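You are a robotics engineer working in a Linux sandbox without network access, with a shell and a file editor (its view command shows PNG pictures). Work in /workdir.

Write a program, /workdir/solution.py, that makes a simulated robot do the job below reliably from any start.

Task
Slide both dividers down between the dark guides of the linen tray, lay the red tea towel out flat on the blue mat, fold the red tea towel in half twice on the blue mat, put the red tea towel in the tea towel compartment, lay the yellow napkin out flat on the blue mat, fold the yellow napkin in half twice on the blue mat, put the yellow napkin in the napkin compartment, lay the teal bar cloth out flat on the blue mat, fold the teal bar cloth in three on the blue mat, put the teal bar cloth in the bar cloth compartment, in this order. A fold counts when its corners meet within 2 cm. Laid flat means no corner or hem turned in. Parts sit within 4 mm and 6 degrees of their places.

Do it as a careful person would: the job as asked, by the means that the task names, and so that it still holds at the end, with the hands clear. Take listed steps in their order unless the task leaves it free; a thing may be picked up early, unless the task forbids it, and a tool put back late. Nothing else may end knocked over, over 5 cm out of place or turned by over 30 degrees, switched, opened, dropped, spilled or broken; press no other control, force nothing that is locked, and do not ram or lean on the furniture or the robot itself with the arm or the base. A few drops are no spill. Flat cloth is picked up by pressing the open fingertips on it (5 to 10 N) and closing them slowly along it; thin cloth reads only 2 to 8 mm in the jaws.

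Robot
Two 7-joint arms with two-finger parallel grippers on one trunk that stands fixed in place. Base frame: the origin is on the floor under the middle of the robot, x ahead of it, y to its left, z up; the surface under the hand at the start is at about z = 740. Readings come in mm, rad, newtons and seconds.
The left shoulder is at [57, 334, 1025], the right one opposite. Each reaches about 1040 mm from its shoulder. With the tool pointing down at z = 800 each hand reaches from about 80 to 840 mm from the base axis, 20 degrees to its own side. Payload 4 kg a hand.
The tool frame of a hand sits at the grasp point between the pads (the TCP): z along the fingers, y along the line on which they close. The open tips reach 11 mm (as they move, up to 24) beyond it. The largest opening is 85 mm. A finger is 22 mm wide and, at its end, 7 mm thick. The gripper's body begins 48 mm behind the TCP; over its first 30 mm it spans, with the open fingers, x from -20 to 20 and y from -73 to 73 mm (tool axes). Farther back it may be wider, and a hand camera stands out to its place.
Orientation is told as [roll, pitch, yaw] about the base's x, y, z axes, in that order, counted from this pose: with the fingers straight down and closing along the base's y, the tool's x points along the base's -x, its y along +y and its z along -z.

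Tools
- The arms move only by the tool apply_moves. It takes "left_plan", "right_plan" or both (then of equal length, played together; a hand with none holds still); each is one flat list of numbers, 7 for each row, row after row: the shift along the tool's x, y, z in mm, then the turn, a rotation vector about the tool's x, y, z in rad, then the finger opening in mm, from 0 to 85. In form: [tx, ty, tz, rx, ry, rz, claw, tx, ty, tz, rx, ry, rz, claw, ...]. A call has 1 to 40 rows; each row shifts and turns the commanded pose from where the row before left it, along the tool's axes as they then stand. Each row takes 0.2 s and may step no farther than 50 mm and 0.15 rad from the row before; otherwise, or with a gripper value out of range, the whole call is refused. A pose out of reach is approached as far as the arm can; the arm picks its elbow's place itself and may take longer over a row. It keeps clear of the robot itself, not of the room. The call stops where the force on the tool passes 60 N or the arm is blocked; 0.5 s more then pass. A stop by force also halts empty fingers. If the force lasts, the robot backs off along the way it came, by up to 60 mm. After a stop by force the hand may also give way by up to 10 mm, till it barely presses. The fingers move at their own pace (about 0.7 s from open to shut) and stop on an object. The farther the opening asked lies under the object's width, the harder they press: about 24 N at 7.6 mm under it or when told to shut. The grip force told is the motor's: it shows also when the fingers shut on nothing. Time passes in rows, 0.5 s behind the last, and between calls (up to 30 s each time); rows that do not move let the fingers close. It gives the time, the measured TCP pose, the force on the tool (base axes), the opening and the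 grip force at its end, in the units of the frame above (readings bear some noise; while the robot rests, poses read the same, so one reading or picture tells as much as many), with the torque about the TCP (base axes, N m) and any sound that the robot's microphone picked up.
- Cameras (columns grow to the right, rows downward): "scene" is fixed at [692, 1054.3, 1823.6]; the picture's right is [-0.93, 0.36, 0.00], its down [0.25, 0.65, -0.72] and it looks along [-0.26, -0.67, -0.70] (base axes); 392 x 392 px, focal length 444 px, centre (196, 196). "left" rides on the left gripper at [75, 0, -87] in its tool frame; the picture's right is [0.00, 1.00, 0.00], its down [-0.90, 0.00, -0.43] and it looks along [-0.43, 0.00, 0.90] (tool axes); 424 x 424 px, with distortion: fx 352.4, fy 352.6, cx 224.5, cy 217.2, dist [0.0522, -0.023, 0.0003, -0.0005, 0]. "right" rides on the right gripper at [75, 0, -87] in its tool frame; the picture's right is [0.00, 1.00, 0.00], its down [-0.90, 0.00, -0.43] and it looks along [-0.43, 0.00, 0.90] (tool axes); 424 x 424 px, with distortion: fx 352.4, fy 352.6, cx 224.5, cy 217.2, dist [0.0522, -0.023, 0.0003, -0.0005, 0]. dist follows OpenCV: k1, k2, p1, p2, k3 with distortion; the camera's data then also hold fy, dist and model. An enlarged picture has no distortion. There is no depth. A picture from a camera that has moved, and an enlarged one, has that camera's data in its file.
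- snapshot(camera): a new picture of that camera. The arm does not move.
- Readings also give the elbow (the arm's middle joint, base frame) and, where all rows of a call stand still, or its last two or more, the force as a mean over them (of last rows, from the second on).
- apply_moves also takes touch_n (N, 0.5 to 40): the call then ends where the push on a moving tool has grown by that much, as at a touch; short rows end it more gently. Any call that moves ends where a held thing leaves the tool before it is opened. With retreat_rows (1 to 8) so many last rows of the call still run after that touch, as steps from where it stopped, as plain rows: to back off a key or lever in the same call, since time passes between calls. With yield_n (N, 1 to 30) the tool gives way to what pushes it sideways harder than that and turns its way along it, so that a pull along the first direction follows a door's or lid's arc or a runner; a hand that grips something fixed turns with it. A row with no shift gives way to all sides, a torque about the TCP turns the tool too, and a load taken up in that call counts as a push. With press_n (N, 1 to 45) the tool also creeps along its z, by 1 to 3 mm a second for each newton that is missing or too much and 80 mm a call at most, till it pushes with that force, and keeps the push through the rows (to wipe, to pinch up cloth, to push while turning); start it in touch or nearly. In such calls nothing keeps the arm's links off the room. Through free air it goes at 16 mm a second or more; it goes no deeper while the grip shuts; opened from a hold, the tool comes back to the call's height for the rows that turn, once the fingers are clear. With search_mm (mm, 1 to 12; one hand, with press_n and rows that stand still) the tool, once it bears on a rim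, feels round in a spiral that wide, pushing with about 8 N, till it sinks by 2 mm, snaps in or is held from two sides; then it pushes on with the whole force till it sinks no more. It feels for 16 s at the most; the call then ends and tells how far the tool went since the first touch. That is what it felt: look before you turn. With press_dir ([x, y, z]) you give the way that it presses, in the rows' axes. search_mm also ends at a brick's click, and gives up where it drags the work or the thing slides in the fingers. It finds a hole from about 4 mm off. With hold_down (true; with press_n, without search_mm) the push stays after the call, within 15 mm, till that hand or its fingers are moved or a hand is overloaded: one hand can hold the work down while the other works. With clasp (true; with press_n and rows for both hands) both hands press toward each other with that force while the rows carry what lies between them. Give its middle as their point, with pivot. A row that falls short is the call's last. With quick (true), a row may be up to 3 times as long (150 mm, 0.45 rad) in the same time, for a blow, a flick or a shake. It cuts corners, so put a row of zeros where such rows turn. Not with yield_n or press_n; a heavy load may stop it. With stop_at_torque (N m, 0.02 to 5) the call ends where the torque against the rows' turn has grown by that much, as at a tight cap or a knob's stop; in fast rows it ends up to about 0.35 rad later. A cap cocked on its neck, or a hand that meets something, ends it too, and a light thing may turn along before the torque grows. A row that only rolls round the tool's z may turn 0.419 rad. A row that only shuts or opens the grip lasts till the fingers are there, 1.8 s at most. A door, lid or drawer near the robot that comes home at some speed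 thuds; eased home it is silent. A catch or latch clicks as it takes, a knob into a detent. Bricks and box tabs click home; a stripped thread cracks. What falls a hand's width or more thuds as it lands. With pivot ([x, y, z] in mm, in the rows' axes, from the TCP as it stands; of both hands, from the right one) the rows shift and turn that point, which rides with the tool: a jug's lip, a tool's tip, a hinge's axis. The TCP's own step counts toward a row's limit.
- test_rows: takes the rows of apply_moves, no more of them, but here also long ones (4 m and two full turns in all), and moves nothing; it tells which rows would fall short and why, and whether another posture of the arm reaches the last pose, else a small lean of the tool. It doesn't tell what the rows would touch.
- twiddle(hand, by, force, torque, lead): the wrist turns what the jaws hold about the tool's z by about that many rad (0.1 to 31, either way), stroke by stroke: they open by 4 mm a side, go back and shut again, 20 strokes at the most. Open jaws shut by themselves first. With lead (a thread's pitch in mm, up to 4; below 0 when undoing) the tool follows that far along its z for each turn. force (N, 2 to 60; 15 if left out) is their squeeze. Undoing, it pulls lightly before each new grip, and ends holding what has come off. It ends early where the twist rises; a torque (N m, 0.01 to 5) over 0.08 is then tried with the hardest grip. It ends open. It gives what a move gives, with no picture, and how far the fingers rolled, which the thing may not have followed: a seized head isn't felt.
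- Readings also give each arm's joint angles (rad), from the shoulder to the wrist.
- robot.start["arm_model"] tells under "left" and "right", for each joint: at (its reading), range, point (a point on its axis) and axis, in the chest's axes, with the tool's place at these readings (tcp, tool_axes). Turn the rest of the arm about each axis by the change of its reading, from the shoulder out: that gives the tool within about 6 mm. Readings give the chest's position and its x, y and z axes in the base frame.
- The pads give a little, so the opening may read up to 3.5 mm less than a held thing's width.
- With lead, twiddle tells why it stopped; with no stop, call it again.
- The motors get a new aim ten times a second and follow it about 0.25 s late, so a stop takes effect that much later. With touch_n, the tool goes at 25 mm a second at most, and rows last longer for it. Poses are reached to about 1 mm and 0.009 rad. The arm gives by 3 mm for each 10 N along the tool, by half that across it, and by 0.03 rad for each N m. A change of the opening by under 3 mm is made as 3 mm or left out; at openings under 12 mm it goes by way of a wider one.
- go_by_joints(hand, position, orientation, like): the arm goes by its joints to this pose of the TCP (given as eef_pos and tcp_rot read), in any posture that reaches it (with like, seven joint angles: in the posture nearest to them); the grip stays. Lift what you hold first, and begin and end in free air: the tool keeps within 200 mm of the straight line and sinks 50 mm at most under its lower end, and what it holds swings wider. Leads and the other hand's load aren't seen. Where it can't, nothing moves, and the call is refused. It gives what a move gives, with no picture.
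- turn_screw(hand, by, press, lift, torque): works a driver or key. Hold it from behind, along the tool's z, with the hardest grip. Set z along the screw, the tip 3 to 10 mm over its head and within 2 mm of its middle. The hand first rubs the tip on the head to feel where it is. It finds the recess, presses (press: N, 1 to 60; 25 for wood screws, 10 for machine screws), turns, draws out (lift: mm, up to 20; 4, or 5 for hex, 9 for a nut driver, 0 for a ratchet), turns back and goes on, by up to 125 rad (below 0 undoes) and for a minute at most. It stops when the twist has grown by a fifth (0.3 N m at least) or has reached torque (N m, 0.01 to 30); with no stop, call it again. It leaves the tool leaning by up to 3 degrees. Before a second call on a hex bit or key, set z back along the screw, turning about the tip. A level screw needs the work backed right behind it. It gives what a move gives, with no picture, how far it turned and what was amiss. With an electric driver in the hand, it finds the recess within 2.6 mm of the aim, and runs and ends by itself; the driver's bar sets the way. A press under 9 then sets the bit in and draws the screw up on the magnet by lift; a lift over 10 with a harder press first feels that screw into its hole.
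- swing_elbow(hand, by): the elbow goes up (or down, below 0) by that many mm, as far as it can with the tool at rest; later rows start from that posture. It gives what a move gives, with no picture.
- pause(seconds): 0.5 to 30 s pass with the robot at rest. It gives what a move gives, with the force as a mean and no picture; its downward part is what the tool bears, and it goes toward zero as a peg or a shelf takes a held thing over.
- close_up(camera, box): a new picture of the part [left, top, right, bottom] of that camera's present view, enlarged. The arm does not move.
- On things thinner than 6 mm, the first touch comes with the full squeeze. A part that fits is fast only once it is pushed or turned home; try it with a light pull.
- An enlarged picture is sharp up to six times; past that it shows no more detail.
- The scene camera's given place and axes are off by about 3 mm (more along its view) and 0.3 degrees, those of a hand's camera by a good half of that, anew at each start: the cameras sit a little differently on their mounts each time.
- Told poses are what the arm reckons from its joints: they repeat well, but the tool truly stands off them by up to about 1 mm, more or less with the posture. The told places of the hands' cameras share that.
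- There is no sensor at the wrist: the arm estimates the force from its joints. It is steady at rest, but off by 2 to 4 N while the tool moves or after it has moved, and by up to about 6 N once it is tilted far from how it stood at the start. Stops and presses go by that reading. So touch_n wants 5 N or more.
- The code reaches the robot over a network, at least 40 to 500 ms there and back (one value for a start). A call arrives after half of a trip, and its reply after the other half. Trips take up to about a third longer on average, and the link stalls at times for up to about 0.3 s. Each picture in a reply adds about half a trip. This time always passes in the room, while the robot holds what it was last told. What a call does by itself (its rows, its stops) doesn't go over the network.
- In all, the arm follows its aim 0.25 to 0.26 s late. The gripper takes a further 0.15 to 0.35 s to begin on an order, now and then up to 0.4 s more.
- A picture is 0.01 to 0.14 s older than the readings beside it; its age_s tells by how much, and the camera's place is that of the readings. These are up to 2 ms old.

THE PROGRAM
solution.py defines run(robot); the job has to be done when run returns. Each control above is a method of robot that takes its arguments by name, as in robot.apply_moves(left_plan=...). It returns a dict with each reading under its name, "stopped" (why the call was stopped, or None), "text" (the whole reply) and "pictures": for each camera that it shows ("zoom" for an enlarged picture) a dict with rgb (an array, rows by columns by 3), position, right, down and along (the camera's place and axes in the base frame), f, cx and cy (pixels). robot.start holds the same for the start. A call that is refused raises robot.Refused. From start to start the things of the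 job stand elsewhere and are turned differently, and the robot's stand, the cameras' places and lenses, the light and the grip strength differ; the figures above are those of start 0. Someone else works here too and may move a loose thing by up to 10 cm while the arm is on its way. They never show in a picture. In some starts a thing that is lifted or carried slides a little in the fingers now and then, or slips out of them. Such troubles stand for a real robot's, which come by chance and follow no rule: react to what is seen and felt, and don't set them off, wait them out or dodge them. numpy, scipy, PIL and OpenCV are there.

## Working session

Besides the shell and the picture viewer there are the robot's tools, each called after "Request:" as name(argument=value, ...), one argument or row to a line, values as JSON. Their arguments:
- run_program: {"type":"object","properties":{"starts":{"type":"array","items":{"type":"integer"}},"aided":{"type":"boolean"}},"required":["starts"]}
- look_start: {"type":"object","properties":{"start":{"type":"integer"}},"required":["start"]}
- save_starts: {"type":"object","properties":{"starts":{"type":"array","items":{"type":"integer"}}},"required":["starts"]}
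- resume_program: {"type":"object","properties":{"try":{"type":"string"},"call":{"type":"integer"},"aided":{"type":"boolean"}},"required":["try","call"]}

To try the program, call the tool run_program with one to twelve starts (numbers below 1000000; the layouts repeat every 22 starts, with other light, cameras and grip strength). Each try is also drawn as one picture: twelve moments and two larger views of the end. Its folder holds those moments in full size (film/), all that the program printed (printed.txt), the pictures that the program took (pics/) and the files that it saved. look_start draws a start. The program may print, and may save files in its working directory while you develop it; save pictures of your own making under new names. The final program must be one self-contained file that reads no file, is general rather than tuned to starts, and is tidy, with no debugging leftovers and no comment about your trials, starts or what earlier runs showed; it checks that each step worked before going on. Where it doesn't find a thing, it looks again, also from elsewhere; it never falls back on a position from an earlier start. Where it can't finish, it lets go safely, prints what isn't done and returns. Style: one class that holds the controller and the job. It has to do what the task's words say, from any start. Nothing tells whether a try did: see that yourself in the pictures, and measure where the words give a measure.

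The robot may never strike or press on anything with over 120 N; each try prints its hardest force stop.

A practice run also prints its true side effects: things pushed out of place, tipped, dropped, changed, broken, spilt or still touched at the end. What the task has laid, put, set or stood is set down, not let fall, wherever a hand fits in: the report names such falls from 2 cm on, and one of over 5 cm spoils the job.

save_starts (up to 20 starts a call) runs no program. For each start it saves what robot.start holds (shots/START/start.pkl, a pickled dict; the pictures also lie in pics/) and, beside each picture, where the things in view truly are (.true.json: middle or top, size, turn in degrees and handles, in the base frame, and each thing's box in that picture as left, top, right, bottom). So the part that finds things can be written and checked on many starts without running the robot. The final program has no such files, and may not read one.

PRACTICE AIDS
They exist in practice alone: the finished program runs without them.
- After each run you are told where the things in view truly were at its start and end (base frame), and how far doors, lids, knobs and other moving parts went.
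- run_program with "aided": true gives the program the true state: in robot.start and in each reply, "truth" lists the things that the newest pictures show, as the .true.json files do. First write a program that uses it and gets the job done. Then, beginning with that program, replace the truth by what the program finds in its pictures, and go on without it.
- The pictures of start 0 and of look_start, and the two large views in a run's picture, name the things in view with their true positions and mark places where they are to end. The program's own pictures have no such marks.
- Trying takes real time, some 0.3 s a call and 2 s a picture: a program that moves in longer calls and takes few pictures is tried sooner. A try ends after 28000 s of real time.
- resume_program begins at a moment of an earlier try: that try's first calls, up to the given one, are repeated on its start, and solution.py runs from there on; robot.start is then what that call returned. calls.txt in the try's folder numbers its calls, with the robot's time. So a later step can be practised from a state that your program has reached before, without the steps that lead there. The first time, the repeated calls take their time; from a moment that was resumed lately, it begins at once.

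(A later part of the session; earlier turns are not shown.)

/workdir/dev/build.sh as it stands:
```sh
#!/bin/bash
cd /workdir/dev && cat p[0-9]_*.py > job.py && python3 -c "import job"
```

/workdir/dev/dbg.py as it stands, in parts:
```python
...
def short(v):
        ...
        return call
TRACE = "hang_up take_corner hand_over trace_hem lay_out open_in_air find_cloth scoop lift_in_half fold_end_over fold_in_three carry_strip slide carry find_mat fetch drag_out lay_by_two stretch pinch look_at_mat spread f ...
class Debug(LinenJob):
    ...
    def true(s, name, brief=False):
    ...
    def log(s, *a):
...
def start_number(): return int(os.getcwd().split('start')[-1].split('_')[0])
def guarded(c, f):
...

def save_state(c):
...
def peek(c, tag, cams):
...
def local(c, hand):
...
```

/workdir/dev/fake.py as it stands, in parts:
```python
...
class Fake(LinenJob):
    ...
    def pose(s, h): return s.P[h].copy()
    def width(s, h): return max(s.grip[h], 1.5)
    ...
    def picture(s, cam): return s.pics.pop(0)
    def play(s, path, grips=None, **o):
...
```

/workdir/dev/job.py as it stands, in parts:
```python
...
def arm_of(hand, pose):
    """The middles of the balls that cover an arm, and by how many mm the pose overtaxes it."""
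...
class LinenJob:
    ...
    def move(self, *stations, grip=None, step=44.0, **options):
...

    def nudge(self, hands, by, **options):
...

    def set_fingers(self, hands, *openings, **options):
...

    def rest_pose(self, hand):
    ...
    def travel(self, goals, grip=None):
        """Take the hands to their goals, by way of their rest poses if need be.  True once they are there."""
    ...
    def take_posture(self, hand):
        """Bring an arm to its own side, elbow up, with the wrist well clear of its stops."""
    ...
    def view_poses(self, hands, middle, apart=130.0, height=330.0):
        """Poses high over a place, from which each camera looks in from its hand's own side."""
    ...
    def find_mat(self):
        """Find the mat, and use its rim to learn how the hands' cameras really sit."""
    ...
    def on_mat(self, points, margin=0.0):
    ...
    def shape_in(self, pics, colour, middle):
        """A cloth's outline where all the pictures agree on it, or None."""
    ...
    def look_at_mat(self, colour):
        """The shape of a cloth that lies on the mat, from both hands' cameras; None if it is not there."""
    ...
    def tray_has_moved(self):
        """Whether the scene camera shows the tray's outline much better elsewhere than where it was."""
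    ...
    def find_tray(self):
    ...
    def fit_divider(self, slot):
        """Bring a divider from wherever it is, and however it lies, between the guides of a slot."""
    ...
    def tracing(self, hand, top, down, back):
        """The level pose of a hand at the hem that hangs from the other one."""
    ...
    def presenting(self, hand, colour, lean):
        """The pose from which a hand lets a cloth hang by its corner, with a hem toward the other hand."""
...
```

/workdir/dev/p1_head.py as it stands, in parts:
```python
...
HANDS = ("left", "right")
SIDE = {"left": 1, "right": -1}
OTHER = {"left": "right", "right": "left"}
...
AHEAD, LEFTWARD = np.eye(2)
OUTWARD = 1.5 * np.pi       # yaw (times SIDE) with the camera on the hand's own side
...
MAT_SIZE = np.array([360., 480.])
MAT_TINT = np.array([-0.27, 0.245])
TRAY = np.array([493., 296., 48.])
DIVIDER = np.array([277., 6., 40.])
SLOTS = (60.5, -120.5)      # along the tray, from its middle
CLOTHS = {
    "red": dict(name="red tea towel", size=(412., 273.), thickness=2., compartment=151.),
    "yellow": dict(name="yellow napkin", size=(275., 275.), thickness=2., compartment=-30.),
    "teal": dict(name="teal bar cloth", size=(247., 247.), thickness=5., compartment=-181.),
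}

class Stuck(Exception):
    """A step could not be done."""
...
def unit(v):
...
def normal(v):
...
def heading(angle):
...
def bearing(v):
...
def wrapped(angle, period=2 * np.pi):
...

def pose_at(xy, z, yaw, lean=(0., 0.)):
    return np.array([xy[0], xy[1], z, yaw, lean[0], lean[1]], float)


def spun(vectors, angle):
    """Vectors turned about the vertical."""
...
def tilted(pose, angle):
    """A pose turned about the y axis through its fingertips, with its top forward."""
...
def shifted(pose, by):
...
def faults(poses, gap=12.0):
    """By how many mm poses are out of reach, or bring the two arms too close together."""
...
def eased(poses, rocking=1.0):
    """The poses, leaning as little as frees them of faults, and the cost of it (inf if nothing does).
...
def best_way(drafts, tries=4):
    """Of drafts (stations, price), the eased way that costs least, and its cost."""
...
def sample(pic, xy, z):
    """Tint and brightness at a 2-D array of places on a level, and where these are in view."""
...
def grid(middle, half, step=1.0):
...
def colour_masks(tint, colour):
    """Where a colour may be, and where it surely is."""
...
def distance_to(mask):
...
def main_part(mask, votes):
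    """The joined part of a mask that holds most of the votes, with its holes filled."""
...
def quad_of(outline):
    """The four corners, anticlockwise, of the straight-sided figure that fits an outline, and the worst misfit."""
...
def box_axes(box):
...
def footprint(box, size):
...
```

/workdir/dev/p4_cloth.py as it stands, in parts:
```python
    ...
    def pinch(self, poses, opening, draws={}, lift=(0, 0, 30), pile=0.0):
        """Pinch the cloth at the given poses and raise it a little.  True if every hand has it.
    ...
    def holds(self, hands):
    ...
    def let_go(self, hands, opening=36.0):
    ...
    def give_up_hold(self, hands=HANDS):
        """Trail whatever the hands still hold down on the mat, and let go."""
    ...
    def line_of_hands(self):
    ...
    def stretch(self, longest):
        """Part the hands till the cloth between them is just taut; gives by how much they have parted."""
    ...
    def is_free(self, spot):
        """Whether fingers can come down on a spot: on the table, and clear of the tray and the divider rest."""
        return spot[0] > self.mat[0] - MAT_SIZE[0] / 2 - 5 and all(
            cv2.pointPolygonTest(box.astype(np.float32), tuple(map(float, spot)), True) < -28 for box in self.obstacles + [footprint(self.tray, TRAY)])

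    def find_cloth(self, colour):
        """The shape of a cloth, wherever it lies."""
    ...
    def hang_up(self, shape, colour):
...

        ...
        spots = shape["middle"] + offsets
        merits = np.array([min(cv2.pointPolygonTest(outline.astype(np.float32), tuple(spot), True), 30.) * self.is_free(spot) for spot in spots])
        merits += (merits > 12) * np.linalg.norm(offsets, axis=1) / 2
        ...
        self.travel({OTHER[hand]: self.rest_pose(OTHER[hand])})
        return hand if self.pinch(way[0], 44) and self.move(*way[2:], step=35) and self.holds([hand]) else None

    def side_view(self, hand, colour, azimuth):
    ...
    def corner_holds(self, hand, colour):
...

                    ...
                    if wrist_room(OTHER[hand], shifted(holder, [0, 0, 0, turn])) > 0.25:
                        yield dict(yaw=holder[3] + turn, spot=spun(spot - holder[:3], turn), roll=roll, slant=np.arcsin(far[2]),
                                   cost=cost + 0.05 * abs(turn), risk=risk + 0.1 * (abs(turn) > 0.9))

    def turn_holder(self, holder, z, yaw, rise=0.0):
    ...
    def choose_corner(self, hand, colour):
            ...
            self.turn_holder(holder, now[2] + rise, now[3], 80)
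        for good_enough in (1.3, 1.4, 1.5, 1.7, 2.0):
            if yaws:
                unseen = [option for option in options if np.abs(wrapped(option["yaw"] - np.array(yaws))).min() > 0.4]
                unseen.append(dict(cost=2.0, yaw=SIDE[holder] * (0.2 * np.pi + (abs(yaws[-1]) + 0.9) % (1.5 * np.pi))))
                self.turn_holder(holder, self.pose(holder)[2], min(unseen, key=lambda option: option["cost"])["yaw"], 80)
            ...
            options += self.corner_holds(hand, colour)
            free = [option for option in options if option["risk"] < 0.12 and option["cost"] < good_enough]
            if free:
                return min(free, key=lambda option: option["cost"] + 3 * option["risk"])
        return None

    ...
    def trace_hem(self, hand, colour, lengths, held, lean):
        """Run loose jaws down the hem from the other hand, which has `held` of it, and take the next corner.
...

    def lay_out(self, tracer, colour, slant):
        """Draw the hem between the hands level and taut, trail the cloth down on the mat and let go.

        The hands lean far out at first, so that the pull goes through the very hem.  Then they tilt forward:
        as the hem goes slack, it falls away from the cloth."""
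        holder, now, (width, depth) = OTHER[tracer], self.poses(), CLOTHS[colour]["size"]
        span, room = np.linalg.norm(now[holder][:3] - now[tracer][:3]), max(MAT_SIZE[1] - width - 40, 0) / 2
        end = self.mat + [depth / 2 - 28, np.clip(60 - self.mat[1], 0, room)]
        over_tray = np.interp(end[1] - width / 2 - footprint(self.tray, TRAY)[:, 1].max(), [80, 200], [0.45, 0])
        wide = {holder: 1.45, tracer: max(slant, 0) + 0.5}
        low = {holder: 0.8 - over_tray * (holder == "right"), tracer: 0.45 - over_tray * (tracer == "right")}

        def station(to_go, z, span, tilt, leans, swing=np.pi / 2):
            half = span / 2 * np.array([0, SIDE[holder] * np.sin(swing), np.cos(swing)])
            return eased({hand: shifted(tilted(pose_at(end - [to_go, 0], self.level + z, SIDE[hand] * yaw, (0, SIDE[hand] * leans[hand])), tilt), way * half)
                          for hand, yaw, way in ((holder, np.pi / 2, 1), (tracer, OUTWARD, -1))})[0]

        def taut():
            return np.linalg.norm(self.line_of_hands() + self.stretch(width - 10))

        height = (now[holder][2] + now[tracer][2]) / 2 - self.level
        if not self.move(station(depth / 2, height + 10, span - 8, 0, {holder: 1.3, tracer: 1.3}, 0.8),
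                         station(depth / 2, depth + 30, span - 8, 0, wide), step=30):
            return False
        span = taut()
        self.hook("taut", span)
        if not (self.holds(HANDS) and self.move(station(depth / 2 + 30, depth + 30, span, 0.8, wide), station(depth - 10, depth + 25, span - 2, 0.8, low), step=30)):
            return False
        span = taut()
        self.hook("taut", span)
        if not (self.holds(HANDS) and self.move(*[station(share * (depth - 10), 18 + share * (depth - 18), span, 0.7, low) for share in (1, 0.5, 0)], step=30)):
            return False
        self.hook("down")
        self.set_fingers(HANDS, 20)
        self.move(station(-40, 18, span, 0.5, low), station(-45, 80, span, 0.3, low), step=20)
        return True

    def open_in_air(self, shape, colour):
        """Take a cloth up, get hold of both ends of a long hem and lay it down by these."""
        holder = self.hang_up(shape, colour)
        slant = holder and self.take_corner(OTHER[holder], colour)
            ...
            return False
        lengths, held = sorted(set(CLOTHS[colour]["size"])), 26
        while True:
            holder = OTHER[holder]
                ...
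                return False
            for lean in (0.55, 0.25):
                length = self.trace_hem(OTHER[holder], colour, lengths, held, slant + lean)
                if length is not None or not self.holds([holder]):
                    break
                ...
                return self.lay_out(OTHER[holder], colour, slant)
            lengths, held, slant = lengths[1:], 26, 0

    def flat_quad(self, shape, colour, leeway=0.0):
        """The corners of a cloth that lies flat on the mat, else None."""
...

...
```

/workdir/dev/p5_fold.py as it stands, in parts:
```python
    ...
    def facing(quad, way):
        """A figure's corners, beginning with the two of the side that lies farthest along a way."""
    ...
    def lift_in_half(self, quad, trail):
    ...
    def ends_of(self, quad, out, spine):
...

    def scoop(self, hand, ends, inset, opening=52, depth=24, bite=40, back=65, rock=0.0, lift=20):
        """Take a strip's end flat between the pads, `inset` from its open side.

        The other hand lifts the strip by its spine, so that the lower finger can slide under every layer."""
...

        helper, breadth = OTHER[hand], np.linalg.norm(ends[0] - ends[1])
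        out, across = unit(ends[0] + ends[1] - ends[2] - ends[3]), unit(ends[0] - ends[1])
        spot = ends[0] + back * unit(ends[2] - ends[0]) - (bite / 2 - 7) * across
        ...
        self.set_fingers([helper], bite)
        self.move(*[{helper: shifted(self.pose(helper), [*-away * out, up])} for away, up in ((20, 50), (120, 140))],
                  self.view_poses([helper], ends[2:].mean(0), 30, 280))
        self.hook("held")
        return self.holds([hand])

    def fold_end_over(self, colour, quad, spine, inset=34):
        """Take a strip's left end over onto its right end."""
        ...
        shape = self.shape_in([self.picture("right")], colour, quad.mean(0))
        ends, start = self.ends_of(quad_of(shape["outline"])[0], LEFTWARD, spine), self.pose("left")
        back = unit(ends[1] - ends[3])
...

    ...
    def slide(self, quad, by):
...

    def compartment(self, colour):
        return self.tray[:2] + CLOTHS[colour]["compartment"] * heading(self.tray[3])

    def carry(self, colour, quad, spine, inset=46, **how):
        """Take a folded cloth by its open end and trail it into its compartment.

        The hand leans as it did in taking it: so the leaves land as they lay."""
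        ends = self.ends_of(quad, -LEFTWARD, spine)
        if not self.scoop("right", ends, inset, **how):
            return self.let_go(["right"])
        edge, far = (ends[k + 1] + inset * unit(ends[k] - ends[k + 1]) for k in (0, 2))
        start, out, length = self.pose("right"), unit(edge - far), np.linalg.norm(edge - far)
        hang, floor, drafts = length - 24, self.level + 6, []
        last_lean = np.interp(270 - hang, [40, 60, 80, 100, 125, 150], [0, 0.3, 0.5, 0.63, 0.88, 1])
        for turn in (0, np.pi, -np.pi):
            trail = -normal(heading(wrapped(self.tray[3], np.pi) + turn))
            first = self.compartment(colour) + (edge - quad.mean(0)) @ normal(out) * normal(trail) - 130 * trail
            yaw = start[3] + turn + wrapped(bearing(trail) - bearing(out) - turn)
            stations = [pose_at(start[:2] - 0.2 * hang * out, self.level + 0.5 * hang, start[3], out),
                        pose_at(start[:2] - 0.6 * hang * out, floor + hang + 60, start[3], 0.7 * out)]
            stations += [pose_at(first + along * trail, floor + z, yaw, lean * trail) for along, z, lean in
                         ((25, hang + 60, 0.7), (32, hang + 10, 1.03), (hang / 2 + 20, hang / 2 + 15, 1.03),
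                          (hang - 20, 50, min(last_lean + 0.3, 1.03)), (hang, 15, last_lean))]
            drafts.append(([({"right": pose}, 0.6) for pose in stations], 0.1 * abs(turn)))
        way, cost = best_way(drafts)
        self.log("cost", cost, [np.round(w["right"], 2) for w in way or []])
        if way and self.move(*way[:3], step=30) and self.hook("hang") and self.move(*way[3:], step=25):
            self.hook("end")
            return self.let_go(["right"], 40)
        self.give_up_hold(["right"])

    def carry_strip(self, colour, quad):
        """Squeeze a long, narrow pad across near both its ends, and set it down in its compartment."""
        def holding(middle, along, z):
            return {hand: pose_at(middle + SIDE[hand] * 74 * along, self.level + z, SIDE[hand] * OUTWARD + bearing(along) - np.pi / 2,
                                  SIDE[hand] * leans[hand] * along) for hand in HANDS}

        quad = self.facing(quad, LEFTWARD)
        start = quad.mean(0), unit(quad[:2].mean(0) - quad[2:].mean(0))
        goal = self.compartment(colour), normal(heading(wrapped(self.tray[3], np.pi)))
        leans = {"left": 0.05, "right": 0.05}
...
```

```bash
cd /workdir; ls runs | tail -40; df -h /workdir | tail -1; du -sh runs; cat dev/show.py; cat dev/teal.py; cat dev/res.sh; grep -l "RES put" runs/*/log.txt
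```

```text
049_start39
050_start35
051_start42
051_start43
051_start44
051_start45
051_start50
051_start53
052_start53
053_start44
054_start54
054_start55
054_start56
054_start57
054_start58
054_start59
055_start60
055_start61
055_start63
055_start64
055_start66
055_start67
055_start69
055_start70
056_start72
056_start73
056_start74
056_start75
056_start76
056_start77
056_start78
056_start79
056_start80
056_start81
056_start82
056_start83
057_start77
058_start77
059_start77
060_start77
/dev/vda        252G  5.3G   76G   7% /
3.9G	runs
import sys, glob, pickle, os
sys.path.insert(0, '/workdir/dev')
import numpy as np, cv2
import job
from job import *
def load(f):
    d = pickle.load(open(f, 'rb')); d['pic']['tint'] = tint_of(d['pic']['rgb']); return d
def top(pic, middle, half=220, z=744., step=1.0):
    P = grid(middle, half, step)
    u = project(pic, np.dstack([P, np.full(P.shape[:2], z)])).astype(np.float32) - .5
    im = cv2.remap(pic['rgb'], u, None, cv2.INTER_LINEAR)
    im = np.clip(im * 1.35, 0, 255).astype(np.uint8)
    return im, lambda p: (int(round((p[1] - P[0, 0, 1]) / step)), int(round((p[0] - P[0, 0, 0]) / step)))
def shot(d, n): return load(glob.glob(f'{d}/shot{n:03d}_*.pkl')[0])
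def look(f, half=220, step=1.25, label=True):
    L = pickle.load(open(f, 'rb')); d = os.path.dirname(f); sh = L['shape']
    im, px = top(shot(d, L['shots'][0])['pic'], sh['middle'], half, step=step)
    for p in sh['outline'][::5]: cv2.circle(im, px(p), 0, (255, 255, 255))
    for c in sh.get('corners', []):
        cv2.circle(im, px(c['tip']), 2, (0, 255, 0), -1); x, y = px(c['tip'] - 26 * c['inward'])
        h = c.get('height')
        if label: cv2.putText(im, f"{np.degrees(c['angle']):.0f} h{'-' if h is None else int(h)}", (x - 20, y + 3), 0, .36, (0, 255, 0))
    if L['truth']:
        for j, p in enumerate(L['truth']['own_corners']):
            cv2.circle(im, px(p), 5, (255, 0, 255), 1); cv2.putText(im, str(j), (px(p)[0] + 5, px(p)[1]), 0, .36, (255, 120, 255))
    cv2.putText(im, f"{os.path.basename(d)} {os.path.basename(f)[4:7]} {L['truth'] and L['truth']['lies_open']}", (3, 12), 0, .4, (255, 255, 0))
    return im
def tile(ims, cols, out='/workdir/dev/v.png'):
    ims = list(ims); ims += [ims[0] * 0] * (-len(ims) % cols)
    cv2.imwrite(out, np.vstack([np.hstack(ims[k:k + cols]) for k in range(0, len(ims), cols)])[..., ::-1])
if __name__ == '__main__':
    tile([look(f, step=float(sys.argv[2])) for f in sys.argv[3:]], int(sys.argv[1]))
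from dbg import *
def zoom_scene(c, P, tag, half=45):
    if not hasattr(c, 'scene_pic'): c.scene_pic = c.robot.snapshot(camera='scene')['pictures']['scene']
    pic = c.scene_pic; u = project(pic, np.array(P, float))
    box = [int(np.clip(v, 0, 391)) for v in (u[0] - half, u[1] - half, u[0] + half, u[1] + half)]
    r = c.robot.close_up(camera='scene', box=box); c.npeek = getattr(c, 'npeek', 0) + 1
    im = np.clip(cv2.resize(r['pictures']['zoom']['rgb'], (424, 424)) * 1.3, 0, 255).astype(np.uint8); cv2.putText(im, tag, (5, 20), 0, .7, (255, 255, 255), 2)
    cv2.imwrite(f'peek{c.npeek:02d}.png', im[..., ::-1])
def teal_report(c, tag):
    s = c.look_at_mat('teal'); T = c.true('teal'); q = quad_of(s['outline'])[0]
    c.log('RES', tag, np.array(T['own_corners']).astype(int).tolist(), 'top', T['top_z'], 'quad', c.facing(q, -X).round().astype(int).tolist()); return q
def teal_carry(c, q, how):
    q = c.facing(q, -X); along = unit(q[1] - q[0]); along *= np.sign(along[1]); mid = q.mean(0); goal = c.compartment('teal'); turn = wrapped(-bearing(along) + np.pi / 2)
    if how in 'ab':
        across = normal(along) if how == 'a' else along
        poses = {'right': pose_at(mid, 0, yaws_across('right', mid, across)[0])}; opening = 85 if how == 'a' else 70; draws = {}
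    elif how == 'c':
        poses = {h: pose_at(mid + SIDE[h] * 72 * along, 0, yaws_across(h, mid, along)[0], SIDE[h] * 0.15 * along) for h in HANDS}; opening = 56; draws = {h: -SIDE[h] * along for h in HANDS}
    else:
        spine = (q[2] + q[3]) / 2; out = unit(spine - mid)
        poses = {h: pose_at(spine - 17 * out + SIDE[h] * 75 * along, 0, SIDE[h] * OUTWARD - turn) for h in HANDS}; opening = 48; draws = {h: -out for h in HANDS}
    ok = c.pinch(poses, opening, draws, pile=22); hands = list(poses); c.log('RES pinch', how, ok, [c.width(h) for h in hands])
    now = c.poses(hands); centre = np.mean([p[:2] for p in now.values()], 0)
    def at(xy, z): return eased({h: pose_at(xy + spun(np.r_[p[:2] - centre, 0], turn)[:2], c.level + z, p[3] + turn) for h, p in now.items()}, 0.8)[0]
    high = 170 if how in 'ab' else 140
    c.move(at(centre, high), step=25); zoom_scene(c, [*centre, c.level + high - 50], 'hang ' + how, 55); c.log('RES hang', c.true('teal', True))
    if how == 'd': c.move(at(goal - [32, 0], high), at(goal - [32, 0], 80), at(goal + [5, 0], 55), at(goal + [24, 0], 24), step=25)
    else: c.move(at(goal, high), at(goal, 24), step=25)
    zoom_scene(c, [*goal, c.level + 30], 'down ' + how)
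    c.set_fingers(hands, {'a': 60, 'b': 70, 'c': 45, 'd': 30}[how]); c.move({h: shifted(c.pose(h), -80 * axes_of(c.pose(h))[:, 2]) for h in hands}, step=20)
    if len(hands) == 2: c.move({'left': c.rest_pose('left')})
    c.travel(c.view_poses(['right'], goal, 30, 200), 85); pk(c, 'teal', 'view', ['right'])

def variant():
    k = int(open('/workdir/dev/variant.txt').read()); open('/workdir/dev/variant.txt', 'w').write(str(k + 1)); return k
#!/bin/bash
cd /workdir; for r in runs/$1_*; do echo == $r; grep -E "${2:-RES|EXC|cost|stopp|REFUS|turn|reach}" $r/log.txt | grep -v "was asked" | sed -E 's/ \(0\.[0-9]+, [0-9.]+, \[\[.*//; s/^\[ *([0-9]+) +[0-9]+ +[0-9]+\]/\1/; s/ hems .* misfit/ mf/' | cut -c1-${3:-170}; done
runs/022_start0/log.txt
runs/022_start1/log.txt
runs/022_start10/log.txt
runs/022_start11/log.txt
runs/022_start3/log.txt
runs/022_start4/log.txt
runs/022_start5/log.txt
runs/022_start6/log.txt
runs/022_start7/log.txt
runs/022_start8/log.txt
runs/022_start9/log.txt
runs/041_start8/log.txt
runs/042_start8/log.txt
runs/043_start22/log.txt
runs/043_start23/log.txt
runs/043_start24/log.txt
runs/043_start25/log.txt
runs/043_start28/log.txt
runs/043_start29/log.txt
runs/043_start31/log.txt
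runs/044_start25/log.txt
runs/046_start28/log.txt
runs/047_start28/log.txt
runs/056_start82/log.txt
runs/059_start77/log.txt
runs/060_start77/log.txt
```

```bash
cd /workdir; cp dev/p4_cloth.py dev/p4_060.txt; cp dev/p5_fold.py dev/p5_060.txt
python3 - <<'EOF'
import re
p='/workdir/dev/p4_cloth.py'; s=open(p).read()

s=s.replace('''        """Whether fingers can come down on a spot: on the table, and clear of the tray and the divider rest."""
        return spot[0] > self.mat[0] - MAT_SIZE[0] / 2 - 5 and all(
            cv2.pointPolygonTest(box.astype(np.float32), tuple(map(float, spot)), True) < -28 for box in self.obstacles + [footprint(self.tray, TRAY)])
''','''        """Whether fingers can come down on a spot: on the table or in a compartment, and clear of the divider rest."""
        along, across = (spot - self.tray[:2]) @ box_axes(self.tray)[:2, :2]
        if abs(across) < INSIDE[1] / 2 - 40 and abs(along) < INSIDE[0] / 2 - 40:
            return np.abs(along - np.array(SLOTS)).min() > 40
        return spot[0] > self.mat[0] - MAT_SIZE[0] / 2 - 5 and all(
            depth_in(box, spot) < -28 for box in self.obstacles + [footprint(self.tray, TRAY)])
''')
s=s.replace('''min(cv2.pointPolygonTest(outline.astype(np.float32), tuple(spot), True), 30.) * self.is_free(spot)''','''min(depth_in(outline, spot), 30.) * self.is_free(spot)''')
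s=s.replace('''        return hand if self.pinch(way[0], 44) and self.move(*way[2:], step=35) and self.holds([hand]) else None
''','''        return hand if self.pinch(way[0], 44, pile=14) and self.move(*way[2:], step=35) and self.holds([hand]) else None
''')
s=s.replace('''        for good_enough in (1.3, 1.4, 1.5, 1.7, 2.0):
''','''        for look in range(5):
''')
s=s.replace('''            free = [option for option in options if option["risk"] < 0.12 and option["cost"] < good_enough]
            if free:
                return min(free, key=lambda option: option["cost"] + 3 * option["risk"])
''','''            free = [option for option in options if option["risk"] < 0.12 + 0.025 * look and option["cost"] < 1.45 + 0.05 * look]
            if free:
                return min(free, key=lambda option: option["cost"])
''')
s=s.replace('''                        yield dict(yaw=holder[3] + turn, spot=spun(spot - holder[:3], turn), roll=roll, slant=np.arcsin(far[2]),
                                   cost=cost + 0.05 * abs(turn), risk=risk + 0.1 * (abs(turn) > 0.9))
''','''                        doubt = risk + 0.1 * (abs(turn) > 0.9)
                        yield dict(yaw=holder[3] + turn, spot=spun(spot - holder[:3], turn), roll=roll, slant=np.arcsin(far[2]),
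                                   cost=cost + 0.05 * abs(turn) + 3 * doubt, risk=doubt)
''')
s=s.replace('''unseen.append(dict(cost=2.0,''','''unseen.append(dict(cost=2.6,''')

a=s.index('    def lay_out('); b=s.index('    def open_in_air(')
s=s[:a]+'''    def lay_out(self, tracer, colour, slant):
        """Draw the hem between the hands level and taut, trail the cloth down on the mat and let go.

        The hands lean far out at first, so that the pull goes through the very hem.  Then they tilt forward:
        as the hem goes slack, it falls away from the cloth.  The first corner lands as it lies in the jaws."""
        holder, now, (width, depth) = OTHER[tracer], self.poses(), CLOTHS[colour]["size"]
        span, room = np.linalg.norm(now[holder][:3] - now[tracer][:3]), max(MAT_SIZE[1] - width - 40, 0) / 2
        end = self.mat + [depth - 176, np.clip(60 - self.mat[1], 0, room)]
        over_tray = np.interp(end[1] - width / 2 - footprint(self.tray, TRAY)[:, 1].max(), [80, 200], [0.45, 0])
        wide = {holder: 1.45, tracer: max(slant, 0) + 0.5}
        low = {holder: 1.45, tracer: 0.45 - over_tray * (tracer == "right")}
        aside = SIDE[holder] * (np.pi / 2 + 0.85 * np.clip(slant, 0, 0.9))
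        landing = np.r_[aside + SIDE[holder] * np.pi / 2, (1 - 0.8 * over_tray * (holder == "right")) * heading(aside)]

        def station(to_go, z, span, tilt, leans, swing=np.pi / 2, landed=0.0):
            half = span / 2 * np.array([0, SIDE[holder] * np.sin(swing), np.cos(swing)])
            poses = {hand: shifted(tilted(pose_at(end - [to_go, 0], self.level + z, SIDE[hand] * yaw, (0, SIDE[hand] * leans[hand])), tilt), way * half)
                     for hand, yaw, way in ((holder, np.pi / 2, 1), (tracer, OUTWARD, -1))}
            poses[holder][3:] += landed * (landing - poses[holder][3:])
            return eased(poses)[0]

        def taut():
            return np.linalg.norm(self.line_of_hands() + self.stretch(width - 5))

        height = (now[holder][2] + now[tracer][2]) / 2 - self.level
        if not self.move(station(depth / 2, height + 10, span - 8, 0, {holder: 1.3, tracer: 1.3}, 0.8),
                         station(depth / 2, depth + 30, span - 8, 0, wide), step=30):
            return False
        span = taut()
        self.hook("taut", span)
        if not (self.holds(HANDS) and self.move(station(depth / 2 + 30, depth + 30, span, 0.8, wide), station(depth - 10, depth + 25, span - 2, 0.8, low), step=30)):
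            return False
        span = taut()
        self.hook("taut", span)
        way = [station(share * (depth - 10), 18 + share * (depth - 18), span + 5 * landed, 0.7, low, landed=landed)
               for share, landed in ((1, 0), (0.66, 0.4), (0.33, 0.8), (0, 1))]
        if not (self.holds(HANDS) and self.move(*way, step=30)):
            return False
        self.hook("down")
        self.set_fingers(HANDS, 21)
        drawn = shifted(self.pose(holder), 45 * heading(aside))
        self.move({**station(-40, 18, span, 0.5, low, landed=1), holder: drawn},
                  {**station(-45, 80, span, 0.3, low, landed=1), holder: shifted(drawn, [0, 0, 70])}, step=20)
        return True

'''+s[b:]
s=s.replace('''            for lean in (0.55, 0.25):
                length = self.trace_hem(OTHER[holder], colour, lengths, held, slant + lean)
''','''            for lean, held in ((0.55, 26), (0.25, 46)):
                length = self.trace_hem(OTHER[holder], colour, lengths, held, slant + lean)
''')
s=s.replace('''        lengths, held = sorted(set(CLOTHS[colour]["size"])), 26
''','''        lengths = sorted(set(CLOTHS[colour]["size"]))
''').replace('''            lengths, held, slant = lengths[1:], 26, 0
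''','''            lengths, slant = lengths[1:], 0
''')
a=s.index('    def flat_quad(')
s=s[:a]
open(p,'w').write(s)

p='/workdir/dev/p1_head.py'; s=open(p).read()
s=s.replace('''TRAY = np.array([493., 296., 48.])
''','''TRAY = np.array([493., 296., 48.])
INSIDE = np.array([477., 280.])
''')
s=s.replace('''    "red": dict(name="red tea towel", size=(412., 273.), thickness=2., compartment=151.),
    "yellow": dict(name="yellow napkin", size=(275., 275.), thickness=2., compartment=-30.),
    "teal": dict(name="teal bar cloth", size=(247., 247.), thickness=5., compartment=-181.),
''','''    "red": dict(name="red tea towel", size=(412., 273.), thickness=2., leaves=4, compartment=(63.5, 238.5)),
    "yellow": dict(name="yellow napkin", size=(275., 275.), thickness=2., leaves=4, compartment=(-117.5, 57.5)),
    "teal": dict(name="teal bar cloth", size=(247., 247.), thickness=5., leaves=3, compartment=(-238.5, -123.5)),
''')
s=s.replace('''def pose_at(xy, z''','''def depth_in(polygon, point):
    """How far a point lies inside a polygon; below zero outside it."""
    return cv2.pointPolygonTest(polygon.astype(np.float32), tuple(map(float, point)), True)


def pose_at(xy, z''',1)
open(p,'w').write(s)

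p='/workdir/dev/p5_fold.py'; s=open(p).read()
s=s.replace('''    def scoop(self, hand, ends, inset, opening=52, depth=24, bite=40, back=65, rock=0.0, lift=20):
        """Take a strip's end flat between the pads, `inset` from its open side.
''','''    def scoop(self, hand, ends, inset, least, opening, bite, rock):
        """Take a strip's end flat between the pads, `inset` from its open side.  True if they stay `least` apart.
''')
s=s.replace('''        helper, breadth = OTHER[hand], np.linalg.norm(ends[0] - ends[1])
''','''        helper, breadth, depth, back, lift = OTHER[hand], np.linalg.norm(ends[0] - ends[1]), 24, 65, 20
''')
s=s.replace('''        self.move(*[{helper: shifted(self.pose(helper), [*-away * out, up])} for away, up in ((20, 50), (120, 140))],
                  self.view_poses([helper], ends[2:].mean(0), 30, 280))
        self.hook("held")
        return self.holds([hand])
''','''        self.move(*[{helper: shifted(self.pose(helper), [*-away * out, up])} for away, up in ((20, 50), (120, 140))])
        self.hook("held", hand)
        if self.width(hand) >= least:
            return True
        self.play([{hand: under(inset, depth, 2.5, opening * share)} for share in (0, 0, 0.25, 0.5, 0.75, 1, 1)], opening)
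        self.move({hand: under(inset, -30, 4)}, {hand: under(inset, -60, 80)}, step=20)
        return False
''')
a=s.index('    def fold_end_over('); b=s.index('        ends, start = self.ends_of(quad_of(')
s=s[:a]+'''    def fold_end_over(self, colour, quad, spine):
        """Take a strip's left end over onto its right end."""
        ends = self.ends_of(quad, LEFTWARD, spine)
        if not self.scoop("left", ends, inset=34, least=1.7, opening=52, bite=40, rock=0.0):
            return
        self.move(self.view_poses(["right"], ends[2:].mean(0), 30, 280), grip=85)
        shape = self.shape_in([self.picture("right")], colour, quad.mean(0))
        if shape is None:
            return self.give_up_hold(["left"])
'''+s[b:]
a=s.index('    def compartment(')
s=s[:a]+'''    def compartment(self, colour):
        return self.tray[:2] + np.mean(CLOTHS[colour]["compartment"]) * heading(self.tray[3])

    def carry(self, colour, quad, spine):
        """Take a folded cloth by its open end and trail it into its compartment.  True if it was set down there.

        The hand leans as it did in taking it: so the leaves land as they lay."""
        ends, inset = self.ends_of(quad, -LEFTWARD, spine), 46
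        if not self.scoop("right", ends, inset, least=2.6, opening=56, bite=46, rock=0.2):
            return False
        self.move({"left": self.rest_pose("left")})
        edge, far = (ends[k + 1] + inset * unit(ends[k] - ends[k + 1]) for k in (0, 2))
        start, out, length = self.pose("right"), unit(edge - far), np.linalg.norm(edge - far)
        hang, floor, drafts = length - 24, self.level + 6, []
        last_lean = np.interp(270 - hang, [40, 60, 80, 100, 125, 150], [0, 0.3, 0.5, 0.63, 0.88, 1])
        for turn in (0, np.pi, -np.pi):
            trail = -normal(heading(wrapped(self.tray[3], np.pi) + turn))
            first = self.compartment(colour) + (edge - quad.mean(0)) @ normal(out) * normal(trail) - 130 * trail
            yaw = start[3] + turn + wrapped(bearing(trail) - bearing(out) - turn)
            stations = [pose_at(start[:2] - 0.2 * hang * out, self.level + 0.5 * hang, start[3], out),
                        pose_at(start[:2] - 0.6 * hang * out, floor + hang + 60, start[3], 0.7 * out)]
            stations += [pose_at(first + along * trail, floor + z, yaw, lean * trail) for along, z, lean in
                         ((25, hang + 60, 0.7), (32, hang + 10, 1.03), (hang / 2 + 20, hang / 2 + 15, 1.03),
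                          (hang - 20, 50, min(last_lean + 0.3, 1.03)), (hang, 15, last_lean))]
            drafts.append(([({"right": pose}, 0.6) for pose in stations], 0.1 * abs(turn)))
        way, _ = best_way(drafts)
        if not (way and self.move(*way[:3], step=30) and self.move(*way[3:], step=25) and self.holds(["right"])):
            self.give_up_hold(["right"])
            return False
        self.hook("end", "right")
        self.let_go(["right"], 40)
        return True

    def carry_strip(self, colour, quad):
        """Squeeze a long, narrow pad across near both its ends, and set it down in its compartment.  True if it was set down there."""
        def holding(middle, along, z):
            return {hand: pose_at(middle + SIDE[hand] * 66 * along, self.level + z, SIDE[hand] * OUTWARD + bearing(along) - np.pi / 2,
                                  SIDE[hand] * leans[hand] * along) for hand in HANDS}

        quad = self.facing(quad, LEFTWARD)
        start = quad.mean(0), unit(quad[:2].mean(0) - quad[2:].mean(0))
        goal = self.compartment(colour), normal(heading(wrapped(self.tray[3], np.pi)))
        leans = {"left": 0.05, "right": 0.05}
        while leans["left"] < 0.8 and max(faults(holding(*goal, z)).max() for z in (10, 110)) > 0:
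            leans["left"] += 0.05
        if not self.pinch(holding(*start, 0), 85, pile=22):
            self.let_go(HANDS, 85)
            return False
        if not (self.move(*[eased(holding(*place, 110))[0] for place in (start, goal)], step=30)
                and self.move(holding(*goal, 22), step=15) and self.holds(HANDS)):
            self.give_up_hold()
            return False
        self.hook("end", "right")
        self.set_fingers(HANDS, 68)
        self.nudge(HANDS, [0, 0, 90], step=20)
        return True

    def hook(self, tag, *what):
        return True

'''
open(p,'w').write(s)
EOF
cat > dev/p6_flow.py <<'EOF'
    # ------------------------------------------------------------------ the job

    def flat_quad(self, shape, size, leeway):
        """The corners of a cloth that lies flat on the mat, else None."""
        quad, misfit = quad_of(shape["outline"])
        sides = np.sort(np.linalg.norm(quad - np.roll(quad, 1, 0), axis=1))
        blunt = max(np.linalg.norm(shape["outline"] - corner, axis=1).min() for corner in quad)
        flaws = [abs(1 - shape["area"] / size.prod()) / 0.055, misfit / 15, blunt / 11, np.abs(np.repeat(np.sort(size), 2) - sides).max() / 24]
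        return quad if max(flaws) < 1 + leeway and self.on_mat(quad, 3).all() else None

    def folded_quad(self, shape, size, leeway):
        """The corners of a folded cloth whose leaves lie square on each other, else None."""
        quad, misfit = quad_of(shape["outline"])
        excess = np.sort(cv2.minAreaRect(shape["outline"].astype(np.float32))[1]) - np.sort(size)
        flaws = [abs(1 - shape["area"] / size.prod()) / 0.25, misfit / 30, np.abs(excess).max() / 32]
        return quad if max(flaws) < 1 + leeway else None

    def is_put_away(self, colour, size):
        """Whether the folded cloth lies squarely on the floor of its compartment."""
        middle = self.compartment(colour)
        self.travel(self.view_poses(["right"], middle, 50, 260), 85)
        places = grid(middle, 220)
        tint, seen = sample(self.picture("right"), places, self.level + 14)
        patch = distance_to(distance_to(ndimage.binary_opening(colour_masks(tint, colour)[1] & seen, iterations=2)) > 20) > 20
        if not patch.any():
            return False
        points = places[main_part(patch, patch)]
        inside = (points - self.tray[:2]) @ box_axes(self.tray)[:2, :2]
        low, high = CLOTHS[colour]["compartment"]
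        beyond = max(low - inside[:, 0].min(), inside[:, 0].max() - high, np.abs(inside[:, 1]).max() - INSIDE[1] / 2)
        excess = np.sort(cv2.minAreaRect(points.astype(np.float32))[1]) - np.sort(size)
        self.hook("put", beyond, excess, len(points) / size.prod())
        return beyond < 12 and np.abs(excess).max() < 50

    def put_away(self, colour, quad, size):
        """Take the folded cloth a step toward its compartment.  True once it lies there."""
        if self.tray_has_moved():
            self.find_tray()
        if CLOTHS[colour]["leaves"] == 3:
            return self.carry_strip(colour, quad) and self.is_put_away(colour, size)
        room = self.facing(quad, -LEFTWARD)[:2, 1].mean() - footprint(self.tray, TRAY)[:, 1].max()
        if room < 160:
            self.slide(quad, (178 - room) * LEFTWARD)
            return False
        return self.carry(colour, quad, AHEAD) and self.is_put_away(colour, size)

    def do_cloth(self, colour):
        """Spread a cloth, fold it and put it away.

        After each step, its outline on the mat tells whether the step is done, or can be tried again.
        If it shows neither, the work on this cloth begins anew."""
        whole = np.array(CLOTHS[colour]["size"])
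        if CLOTHS[colour]["leaves"] == 3:
            steps = [(whole, lambda quad: self.fold_in_three(quad, AHEAD))]
            folded = whole / [1, 3]
        else:
            steps = [(whole, lambda quad: self.lift_in_half(quad, AHEAD)), (whole / [1, 2], lambda quad: self.fold_end_over(colour, quad, AHEAD))]
            folded = whole / 2
        steps.append((folded, lambda quad: self.put_away(colour, quad, folded)))
        shape = None
        for attempt in range(12):
            if not self.open_in_air(shape or self.find_cloth(colour), colour):
                self.give_up_hold()
            stages = [0]
            for _ in range(9):
                shape = self.look_at_mat(colour)
                matches = [(stage, (self.folded_quad if stage else self.flat_quad)(shape, steps[stage][0], 0.05 * attempt))
                           for stage in stages if shape and shape["whole"]]
                stage, quad = next((match for match in matches if match[1] is not None), (0, None))
                self.hook("stage", stage, quad)
                if quad is None:
                    break
                if steps[stage][1](quad):
                    return
                stages, shape = range(stage, min(stage + 2, len(steps))), None
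            for hand in HANDS:
                self.travel({hand: self.rest_pose(hand)}, 85)
                self.take_posture(hand)
        raise Stuck(f"the {CLOTHS[colour]['name']} does not come out neat")

    def set_up(self):
        for hand in HANDS:
            self.take_posture(hand)
        self.find_mat()
        self.find_tray()

    def run(self):
        steps = [("finding the mat and the tray", self.set_up, ())]
        steps += [(f"fitting divider {number}", self.fit_divider, (slot,)) for number, slot in enumerate(SLOTS, 1)]
        steps += [(f"folding and putting away the {cloth['name']}", self.do_cloth, (colour,)) for colour, cloth in CLOTHS.items()]
        try:
            while steps:
                steps[0][1](*steps[0][2])
                steps.pop(0)
        except (Stuck, self.robot.Refused) as trouble:
            print(f"Stopped: {trouble}.  Not done: {'; '.join(name for name, _, _ in steps)}.")
            self.give_up_hold()
        else:
            self.travel({hand: self.rest_pose(hand) for hand in HANDS}, 85)
            print("The dividers are in, and the three cloths lie folded in their compartments.")


def run(robot):
    LinenJob(robot).run()
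EOF
dev/build.sh && python3 dev/fake.py 2>&1 | grep -v "^True" | head -90
```

```text
[440, 10] red
    lay_out [0. 0. 0. 0. 0. 0. 0.] room 1.15 low 22 tray -18
  tracer left
    lay_out [0. 0. 0. 0. 0. 0. 0.] room 1.15 low 22 tray -20
  tracer right
    lay_out [0. 0. 0. 0. 0. 0. 0.] room 1.04 low 2 tray 40
[440, 10] teal
    lay_out [ 0.  0.  0. 17.  0.  0.  0.] room 1.36 low 2 tray 21
  tracer left
    lay_out [0. 0. 0. 0. 0. 0. 0.] room 1.36 low 2 tray 20
  tracer right
    lay_out [0. 0. 0. 0. 0. 0. 0.] room 1.09 low 2 tray 63
[440, -90] red
    lay_out [0. 0. 0. 0. 0. 0. 0.] room 0.93 low 22 tray -18
  tracer left
    lay_out [0. 0. 0. 0. 0. 0. 0.] room 0.94 low 22 tray -20
  tracer right
    lay_out [0. 0. 0. 0. 0. 0. 0.] room 1.29 low 2 tray 39
[440, -90] teal
    lay_out [ 0.  0.  0. 16.  0.  0.  0.] room 1.23 low 2 tray 41
  tracer left
    lay_out [0. 0. 0. 0. 0. 0. 0.] room 1.23 low 2 tray 32
  tracer right
    lay_out [0. 0. 0. 0. 0. 0. 0.] room 1.20 low 2 tray 106
[440, 210] red
    take_corner [0. 0. 0. 0. 0. 0. 0.] room 1.13 low 61 tray 21
    lay_out [0. 0. 7. 0. 0. 0. 0.] room 1.67 low 25 tray -20
    stretch [0. 0. 9. 0. 0. 0. 0.] room 1.60 low 246 tray 216
  tracer left
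    lay_out [0. 0. 0. 0. 0. 0. 0.] room 1.67 low 25 tray -20
  tracer right
    lay_out [0. 0. 8. 0. 0. 0. 0.] room 0.70 low 2 tray 38
    stretch [0. 0. 9. 0. 0. 0. 0.] room 0.67 low 271 tray 225
[440, 210] teal
    take_corner [0. 0. 0. 0. 0. 0. 0.] room 1.13 low 61 tray 21
    lay_out [0. 0. 0. 0. 0. 0. 0.] room 1.62 low 16 tray 13
  tracer left
    lay_out [0. 0. 0. 0. 0. 0. 0.] room 1.62 low 16 tray 5
  tracer right
    lay_out [0. 0. 0. 0. 0. 0. 0.] room 0.76 low 2 tray 42
[490, -140] red
    lay_out [0. 0. 0. 0. 0. 0. 0.] room 0.91 low 15 tray -18
  tracer left
    lay_out [0. 0. 0. 0. 0. 0. 0.] room 0.92 low 15 tray -20
  tracer right
    lay_out [0. 0. 0. 0. 0. 0. 0.] room 1.44 low 2 tray 47
[490, -140] teal
    lay_out [0. 0. 0. 0. 0. 0. 0.] room 1.11 low 2 tray 41
  tracer left
    lay_out [0. 0. 0. 0. 0. 0. 0.] room 1.15 low 2 tray 32
  tracer right
    lay_out [0. 0. 0. 0. 0. 0. 0.] room 1.32 low 2 tray 106
[390, 10] red
    lay_out [0. 0. 0. 0. 0. 0. 0.] room 1.09 low 22 tray -18
  tracer left
    lay_out [0. 0. 0. 0. 0. 0. 0.] room 1.09 low 22 tray -20
  tracer right
    lay_out [0. 0. 0. 0. 0. 0. 0.] room 0.97 low 2 tray 39
[390, 10] teal
    lay_out [ 0.  0.  0. 42.  0.  0.  0.] room 1.35 low 5 tray 21
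  tracer left
    lay_out [ 0.  0.  0. 25.  0.  0.  0.] room 1.35 low 2 tray 20
  tracer right
    lay_out [0. 0. 0. 0. 0. 0. 0.] room 1.05 low 2 tray 63
```

```bash
cd /workdir; python3 - <<'EOF'
p='/workdir/dev/p4_cloth.py'; s=open(p).read()
s=s.replace('''(1 - 0.8 * over_tray * (holder == "right"))''','''(1 - over_tray * (holder == "right"))''')
s=s.replace('''        drawn = shifted(self.pose(holder), 45 * heading(aside))
''','''        drawn = shifted(self.pose(holder), [30, SIDE[holder] * 28, 6])
''')
open(p,'w').write(s)
p='/workdir/dev/dbg.py'; s=open(p).read()
s=s.replace('TRACE = "hang_up','TRACE = "do_cloth is_put_away hang_up')
s+='''

class TimeUp(Exception): pass
def flow_hooks(c, limit, peeks=('at tip', 'down', 'in', 'end')):
    """Hooks for whole-flow batches; no new spreading attempt begins after the limit."""
    def spread_of(P, pairs=False):
        d = np.linalg.norm(P[:, None, :2] - P[None, :, :2], axis=2)
        return np.sort(d + 999 * np.eye(4), 1)[:, 0].round() if pairs else d.max().round()
    def hook(tag, *a):
        colour = c.colour
        if tag == 'view':
            with open(f'view{c.nshot:03d}.pkl', 'wb') as f: pickle.dump(a, f)
        elif tag == 'tip':
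            P = np.array(c.true(colour)['own_corners']); k = np.linalg.norm(P - a[0], axis=1).argmin()
            c.log('tip', a[0].round(), 'c%d' % k, 'err', (a[0] - P[k]).round(), 'miss %.1f mf %.2f cost %.2f risk %.2f turn %.2f' % a[1:], 'z', np.sort(P[:, 2]).round())
        elif tag == 'choice': c.log('RES', tag, *[short(x) for x in a])
        elif tag == 'taut': c.log('RES taut', short(a[0]))
        elif tag == 'slid': c.log('slid', c.width(a[0]), round(c.pose(a[0])[1] - c.pose(OTHER[a[0]])[1]))
        elif tag == 'ends': c.log('RES ends', *[short(np.round(x).astype(int).tolist()) for x in a], c.true(colour, True))
        elif tag == 'held': c.log('RES held', a[0], c.width(a[0]), c.reading[a[0] + '_grasp_force'])
        elif tag == 'put':
            P = np.array(c.true(colour)['own_corners']); c.log('RES put', colour, *[short(x) for x in a], c.true(colour, True), 'spread', spread_of(P))
        elif tag == 'stage':
            T = c.true(colour); P = np.array(T['own_corners']) if T else np.zeros((4, 3))
            c.log('RES stage', colour, a[0] if a[1] is not None else 'none', c.true(colour, True), 'pairs', spread_of(P, True), 'spread', spread_of(P))
        if tag in peeks and c.truth is not None:
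            step = c.stack[-1] if tag != 'in' else c.stack[-2]
            cams = [a[0]] if a else HANDS if tag == 'down' else ['right' if step == 'carry' else 'left']
            for cam in cams: peek(c, f'{step[:7]} {tag}', [cam])
            c.log('PK', c.npeek, step, tag, *[local(c, h) for h in cams], c.true(colour, True))
        return True
    c.hook = hook
    inner, do = c.open_in_air, c.do_cloth
    def open_in_air(shape, colour):
        if c.now > limit: raise TimeUp
        return inner(shape, colour)
    def do_cloth(colour):
        c.colour = colour; return do(colour)
    c.open_in_air, c.do_cloth = open_in_air, do_cloth
'''
open(p,'w').write(s)
EOF
cat > solution.py <<'EOF'
import sys; sys.path.insert(0, '/workdir/dev')
from dbg import *
def run(robot):
    n = start_number(); c = Debug(robot); flow_hooks(c, 720)
    def go():
        c.set_up()
        for slot in SLOTS: c.fit_divider(slot)
        save_state(c)
        try:
            for k in range(3): c.do_cloth(['red', 'yellow', 'teal'][(n + k) % 3])
        except TimeUp: c.log('RES time up')
    guarded(c, go)
EOF
dev/build.sh && python3 dev/fake.py 2>&1 | grep -v "^True" | grep -B1 -E "tray -|low -|[1-9][0-9]\." | head -40; python3 -m pyflakes dev/job.py; grep -n "hook" dev/job.py
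```

```text
[440, 10] red
    lay_out [0. 0. 0. 0. 0. 0. 0.] room 1.15 low 22 tray -9
  tracer left
    lay_out [0. 0. 0. 0. 0. 0. 0.] room 1.15 low 22 tray -14
--
[440, -90] red
    lay_out [0. 0. 0. 0. 0. 0. 0.] room 0.93 low 22 tray -9
  tracer left
    lay_out [0. 0. 0. 0. 0. 0. 0.] room 0.94 low 22 tray -14
--
    take_corner [0. 0. 0. 0. 0. 0. 0.] room 1.13 low 61 tray 21
    lay_out [0. 0. 7. 0. 0. 0. 0.] room 1.67 low 25 tray -18
--
  tracer left
    lay_out [0. 0. 0. 0. 0. 0. 0.] room 1.67 low 25 tray -19
--
[490, -140] red
    lay_out [0. 0. 0. 0. 0. 0. 0.] room 0.91 low 15 tray -9
  tracer left
    lay_out [0. 0. 0. 0. 0. 0. 0.] room 0.92 low 15 tray -14
--
[390, 10] red
    lay_out [0. 0. 0. 0. 0. 0. 0.] room 1.09 low 22 tray -9
  tracer left
    lay_out [0. 0. 0. 0. 0. 0. 0.] room 1.09 low 22 tray -14
1131:        self.hook("view", eye, tips)
1156:                self.hook("tip", tip, miss, misfit, cost, risk, wrapped(side * 1.35 - bearing(out)))
1197:        self.hook("choice", hold)
1203:        self.hook("at tip", hand)
1249:            self.hook("slid", hand)
1255:            self.hook("enter", hand)
1298:        self.hook("taut", span)
1302:        self.hook("taut", span)
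1307:        self.hook("down")
1382:        self.hook("lift")
1384:        self.hook("in")
1389:        self.hook("held", hand)
1409:        self.hook("ends", ends, held, end)
1415:            self.hook("end")
1433:            self.hook("end")
1481:        self.hook("end", "right")
1504:        self.hook("end", "right")
1509:    def hook(self, tag, *what):
1543:        self.hook("put", beyond, excess, len(points) / size.prod())
1581:                self.hook("stage", stage, quad)
python3.13: No module named pyflakes
```

```bash
cd /workdir/dev; cat > t6.py <<'EOF'
from fake import *
for mat in ([440, 10], [440, 210]):
    c = Fake(mat); c.width = lambda h: max(c.grip[h], 1.5); colour='red'
    inner = c.play
    def play(path, grips=None, **o):
        for p in path:
            if 'right' in p:
                d = np.linalg.norm(np.maximum(np.abs(arm_of('right', p['right'])[0] - c.tray[:3]) - TRAY / 2, 0), axis=1) - ARM_RADII
                if d.min() < 5: print(np.round(p['right'] - [*c.mat, c.level, 0, 0, 0], 2), d.argmin(), d.min().round())
        return inner(path, grips, **o)
    c.play = play
    tr = 'left'; top = c.presenting(OTHER[tr], colour, .6); c.P.update(top); c.P.update(c.tracing(tr, top[OTHER[tr]], CLOTHS[colour]['size'][0] - 50, 40)); c.lay_out(tr, colour, .6); print()
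EOF
python3 t6.py
```

```text
[  97.   -189.     18.     -3.65   -0.27   -0.48] 4 -0.0
[  97.   -189.     18.     -3.65   -0.27   -0.48] 4 -0.0
[ 107.   -198.33   20.     -3.65   -0.27   -0.48] 4 -2.0
[ 117.   -207.67   22.     -3.65   -0.27   -0.48] 2 -5.0
[ 127.   -217.     24.     -3.65   -0.27   -0.48] 2 -14.0
[ 127.   -217.     41.5    -3.65   -0.27   -0.48] 2 0.0

[  79.64 -202.9    34.83   -3.59   -0.25   -0.52] 2 1.0
[  97.   -203.     18.     -3.65   -0.27   -0.48] 4 -4.0
[  97.   -203.     18.     -3.65   -0.27   -0.48] 4 -4.0
[ 107.   -212.33   20.     -3.65   -0.27   -0.48] 2 -10.0
[ 117.   -221.67   22.     -3.65   -0.27   -0.48] 2 -19.0
[ 127.   -231.     24.     -3.65   -0.27   -0.48] 2 -18.0
[ 127.   -231.     41.5    -3.65   -0.27   -0.48] 2 -1.0
```

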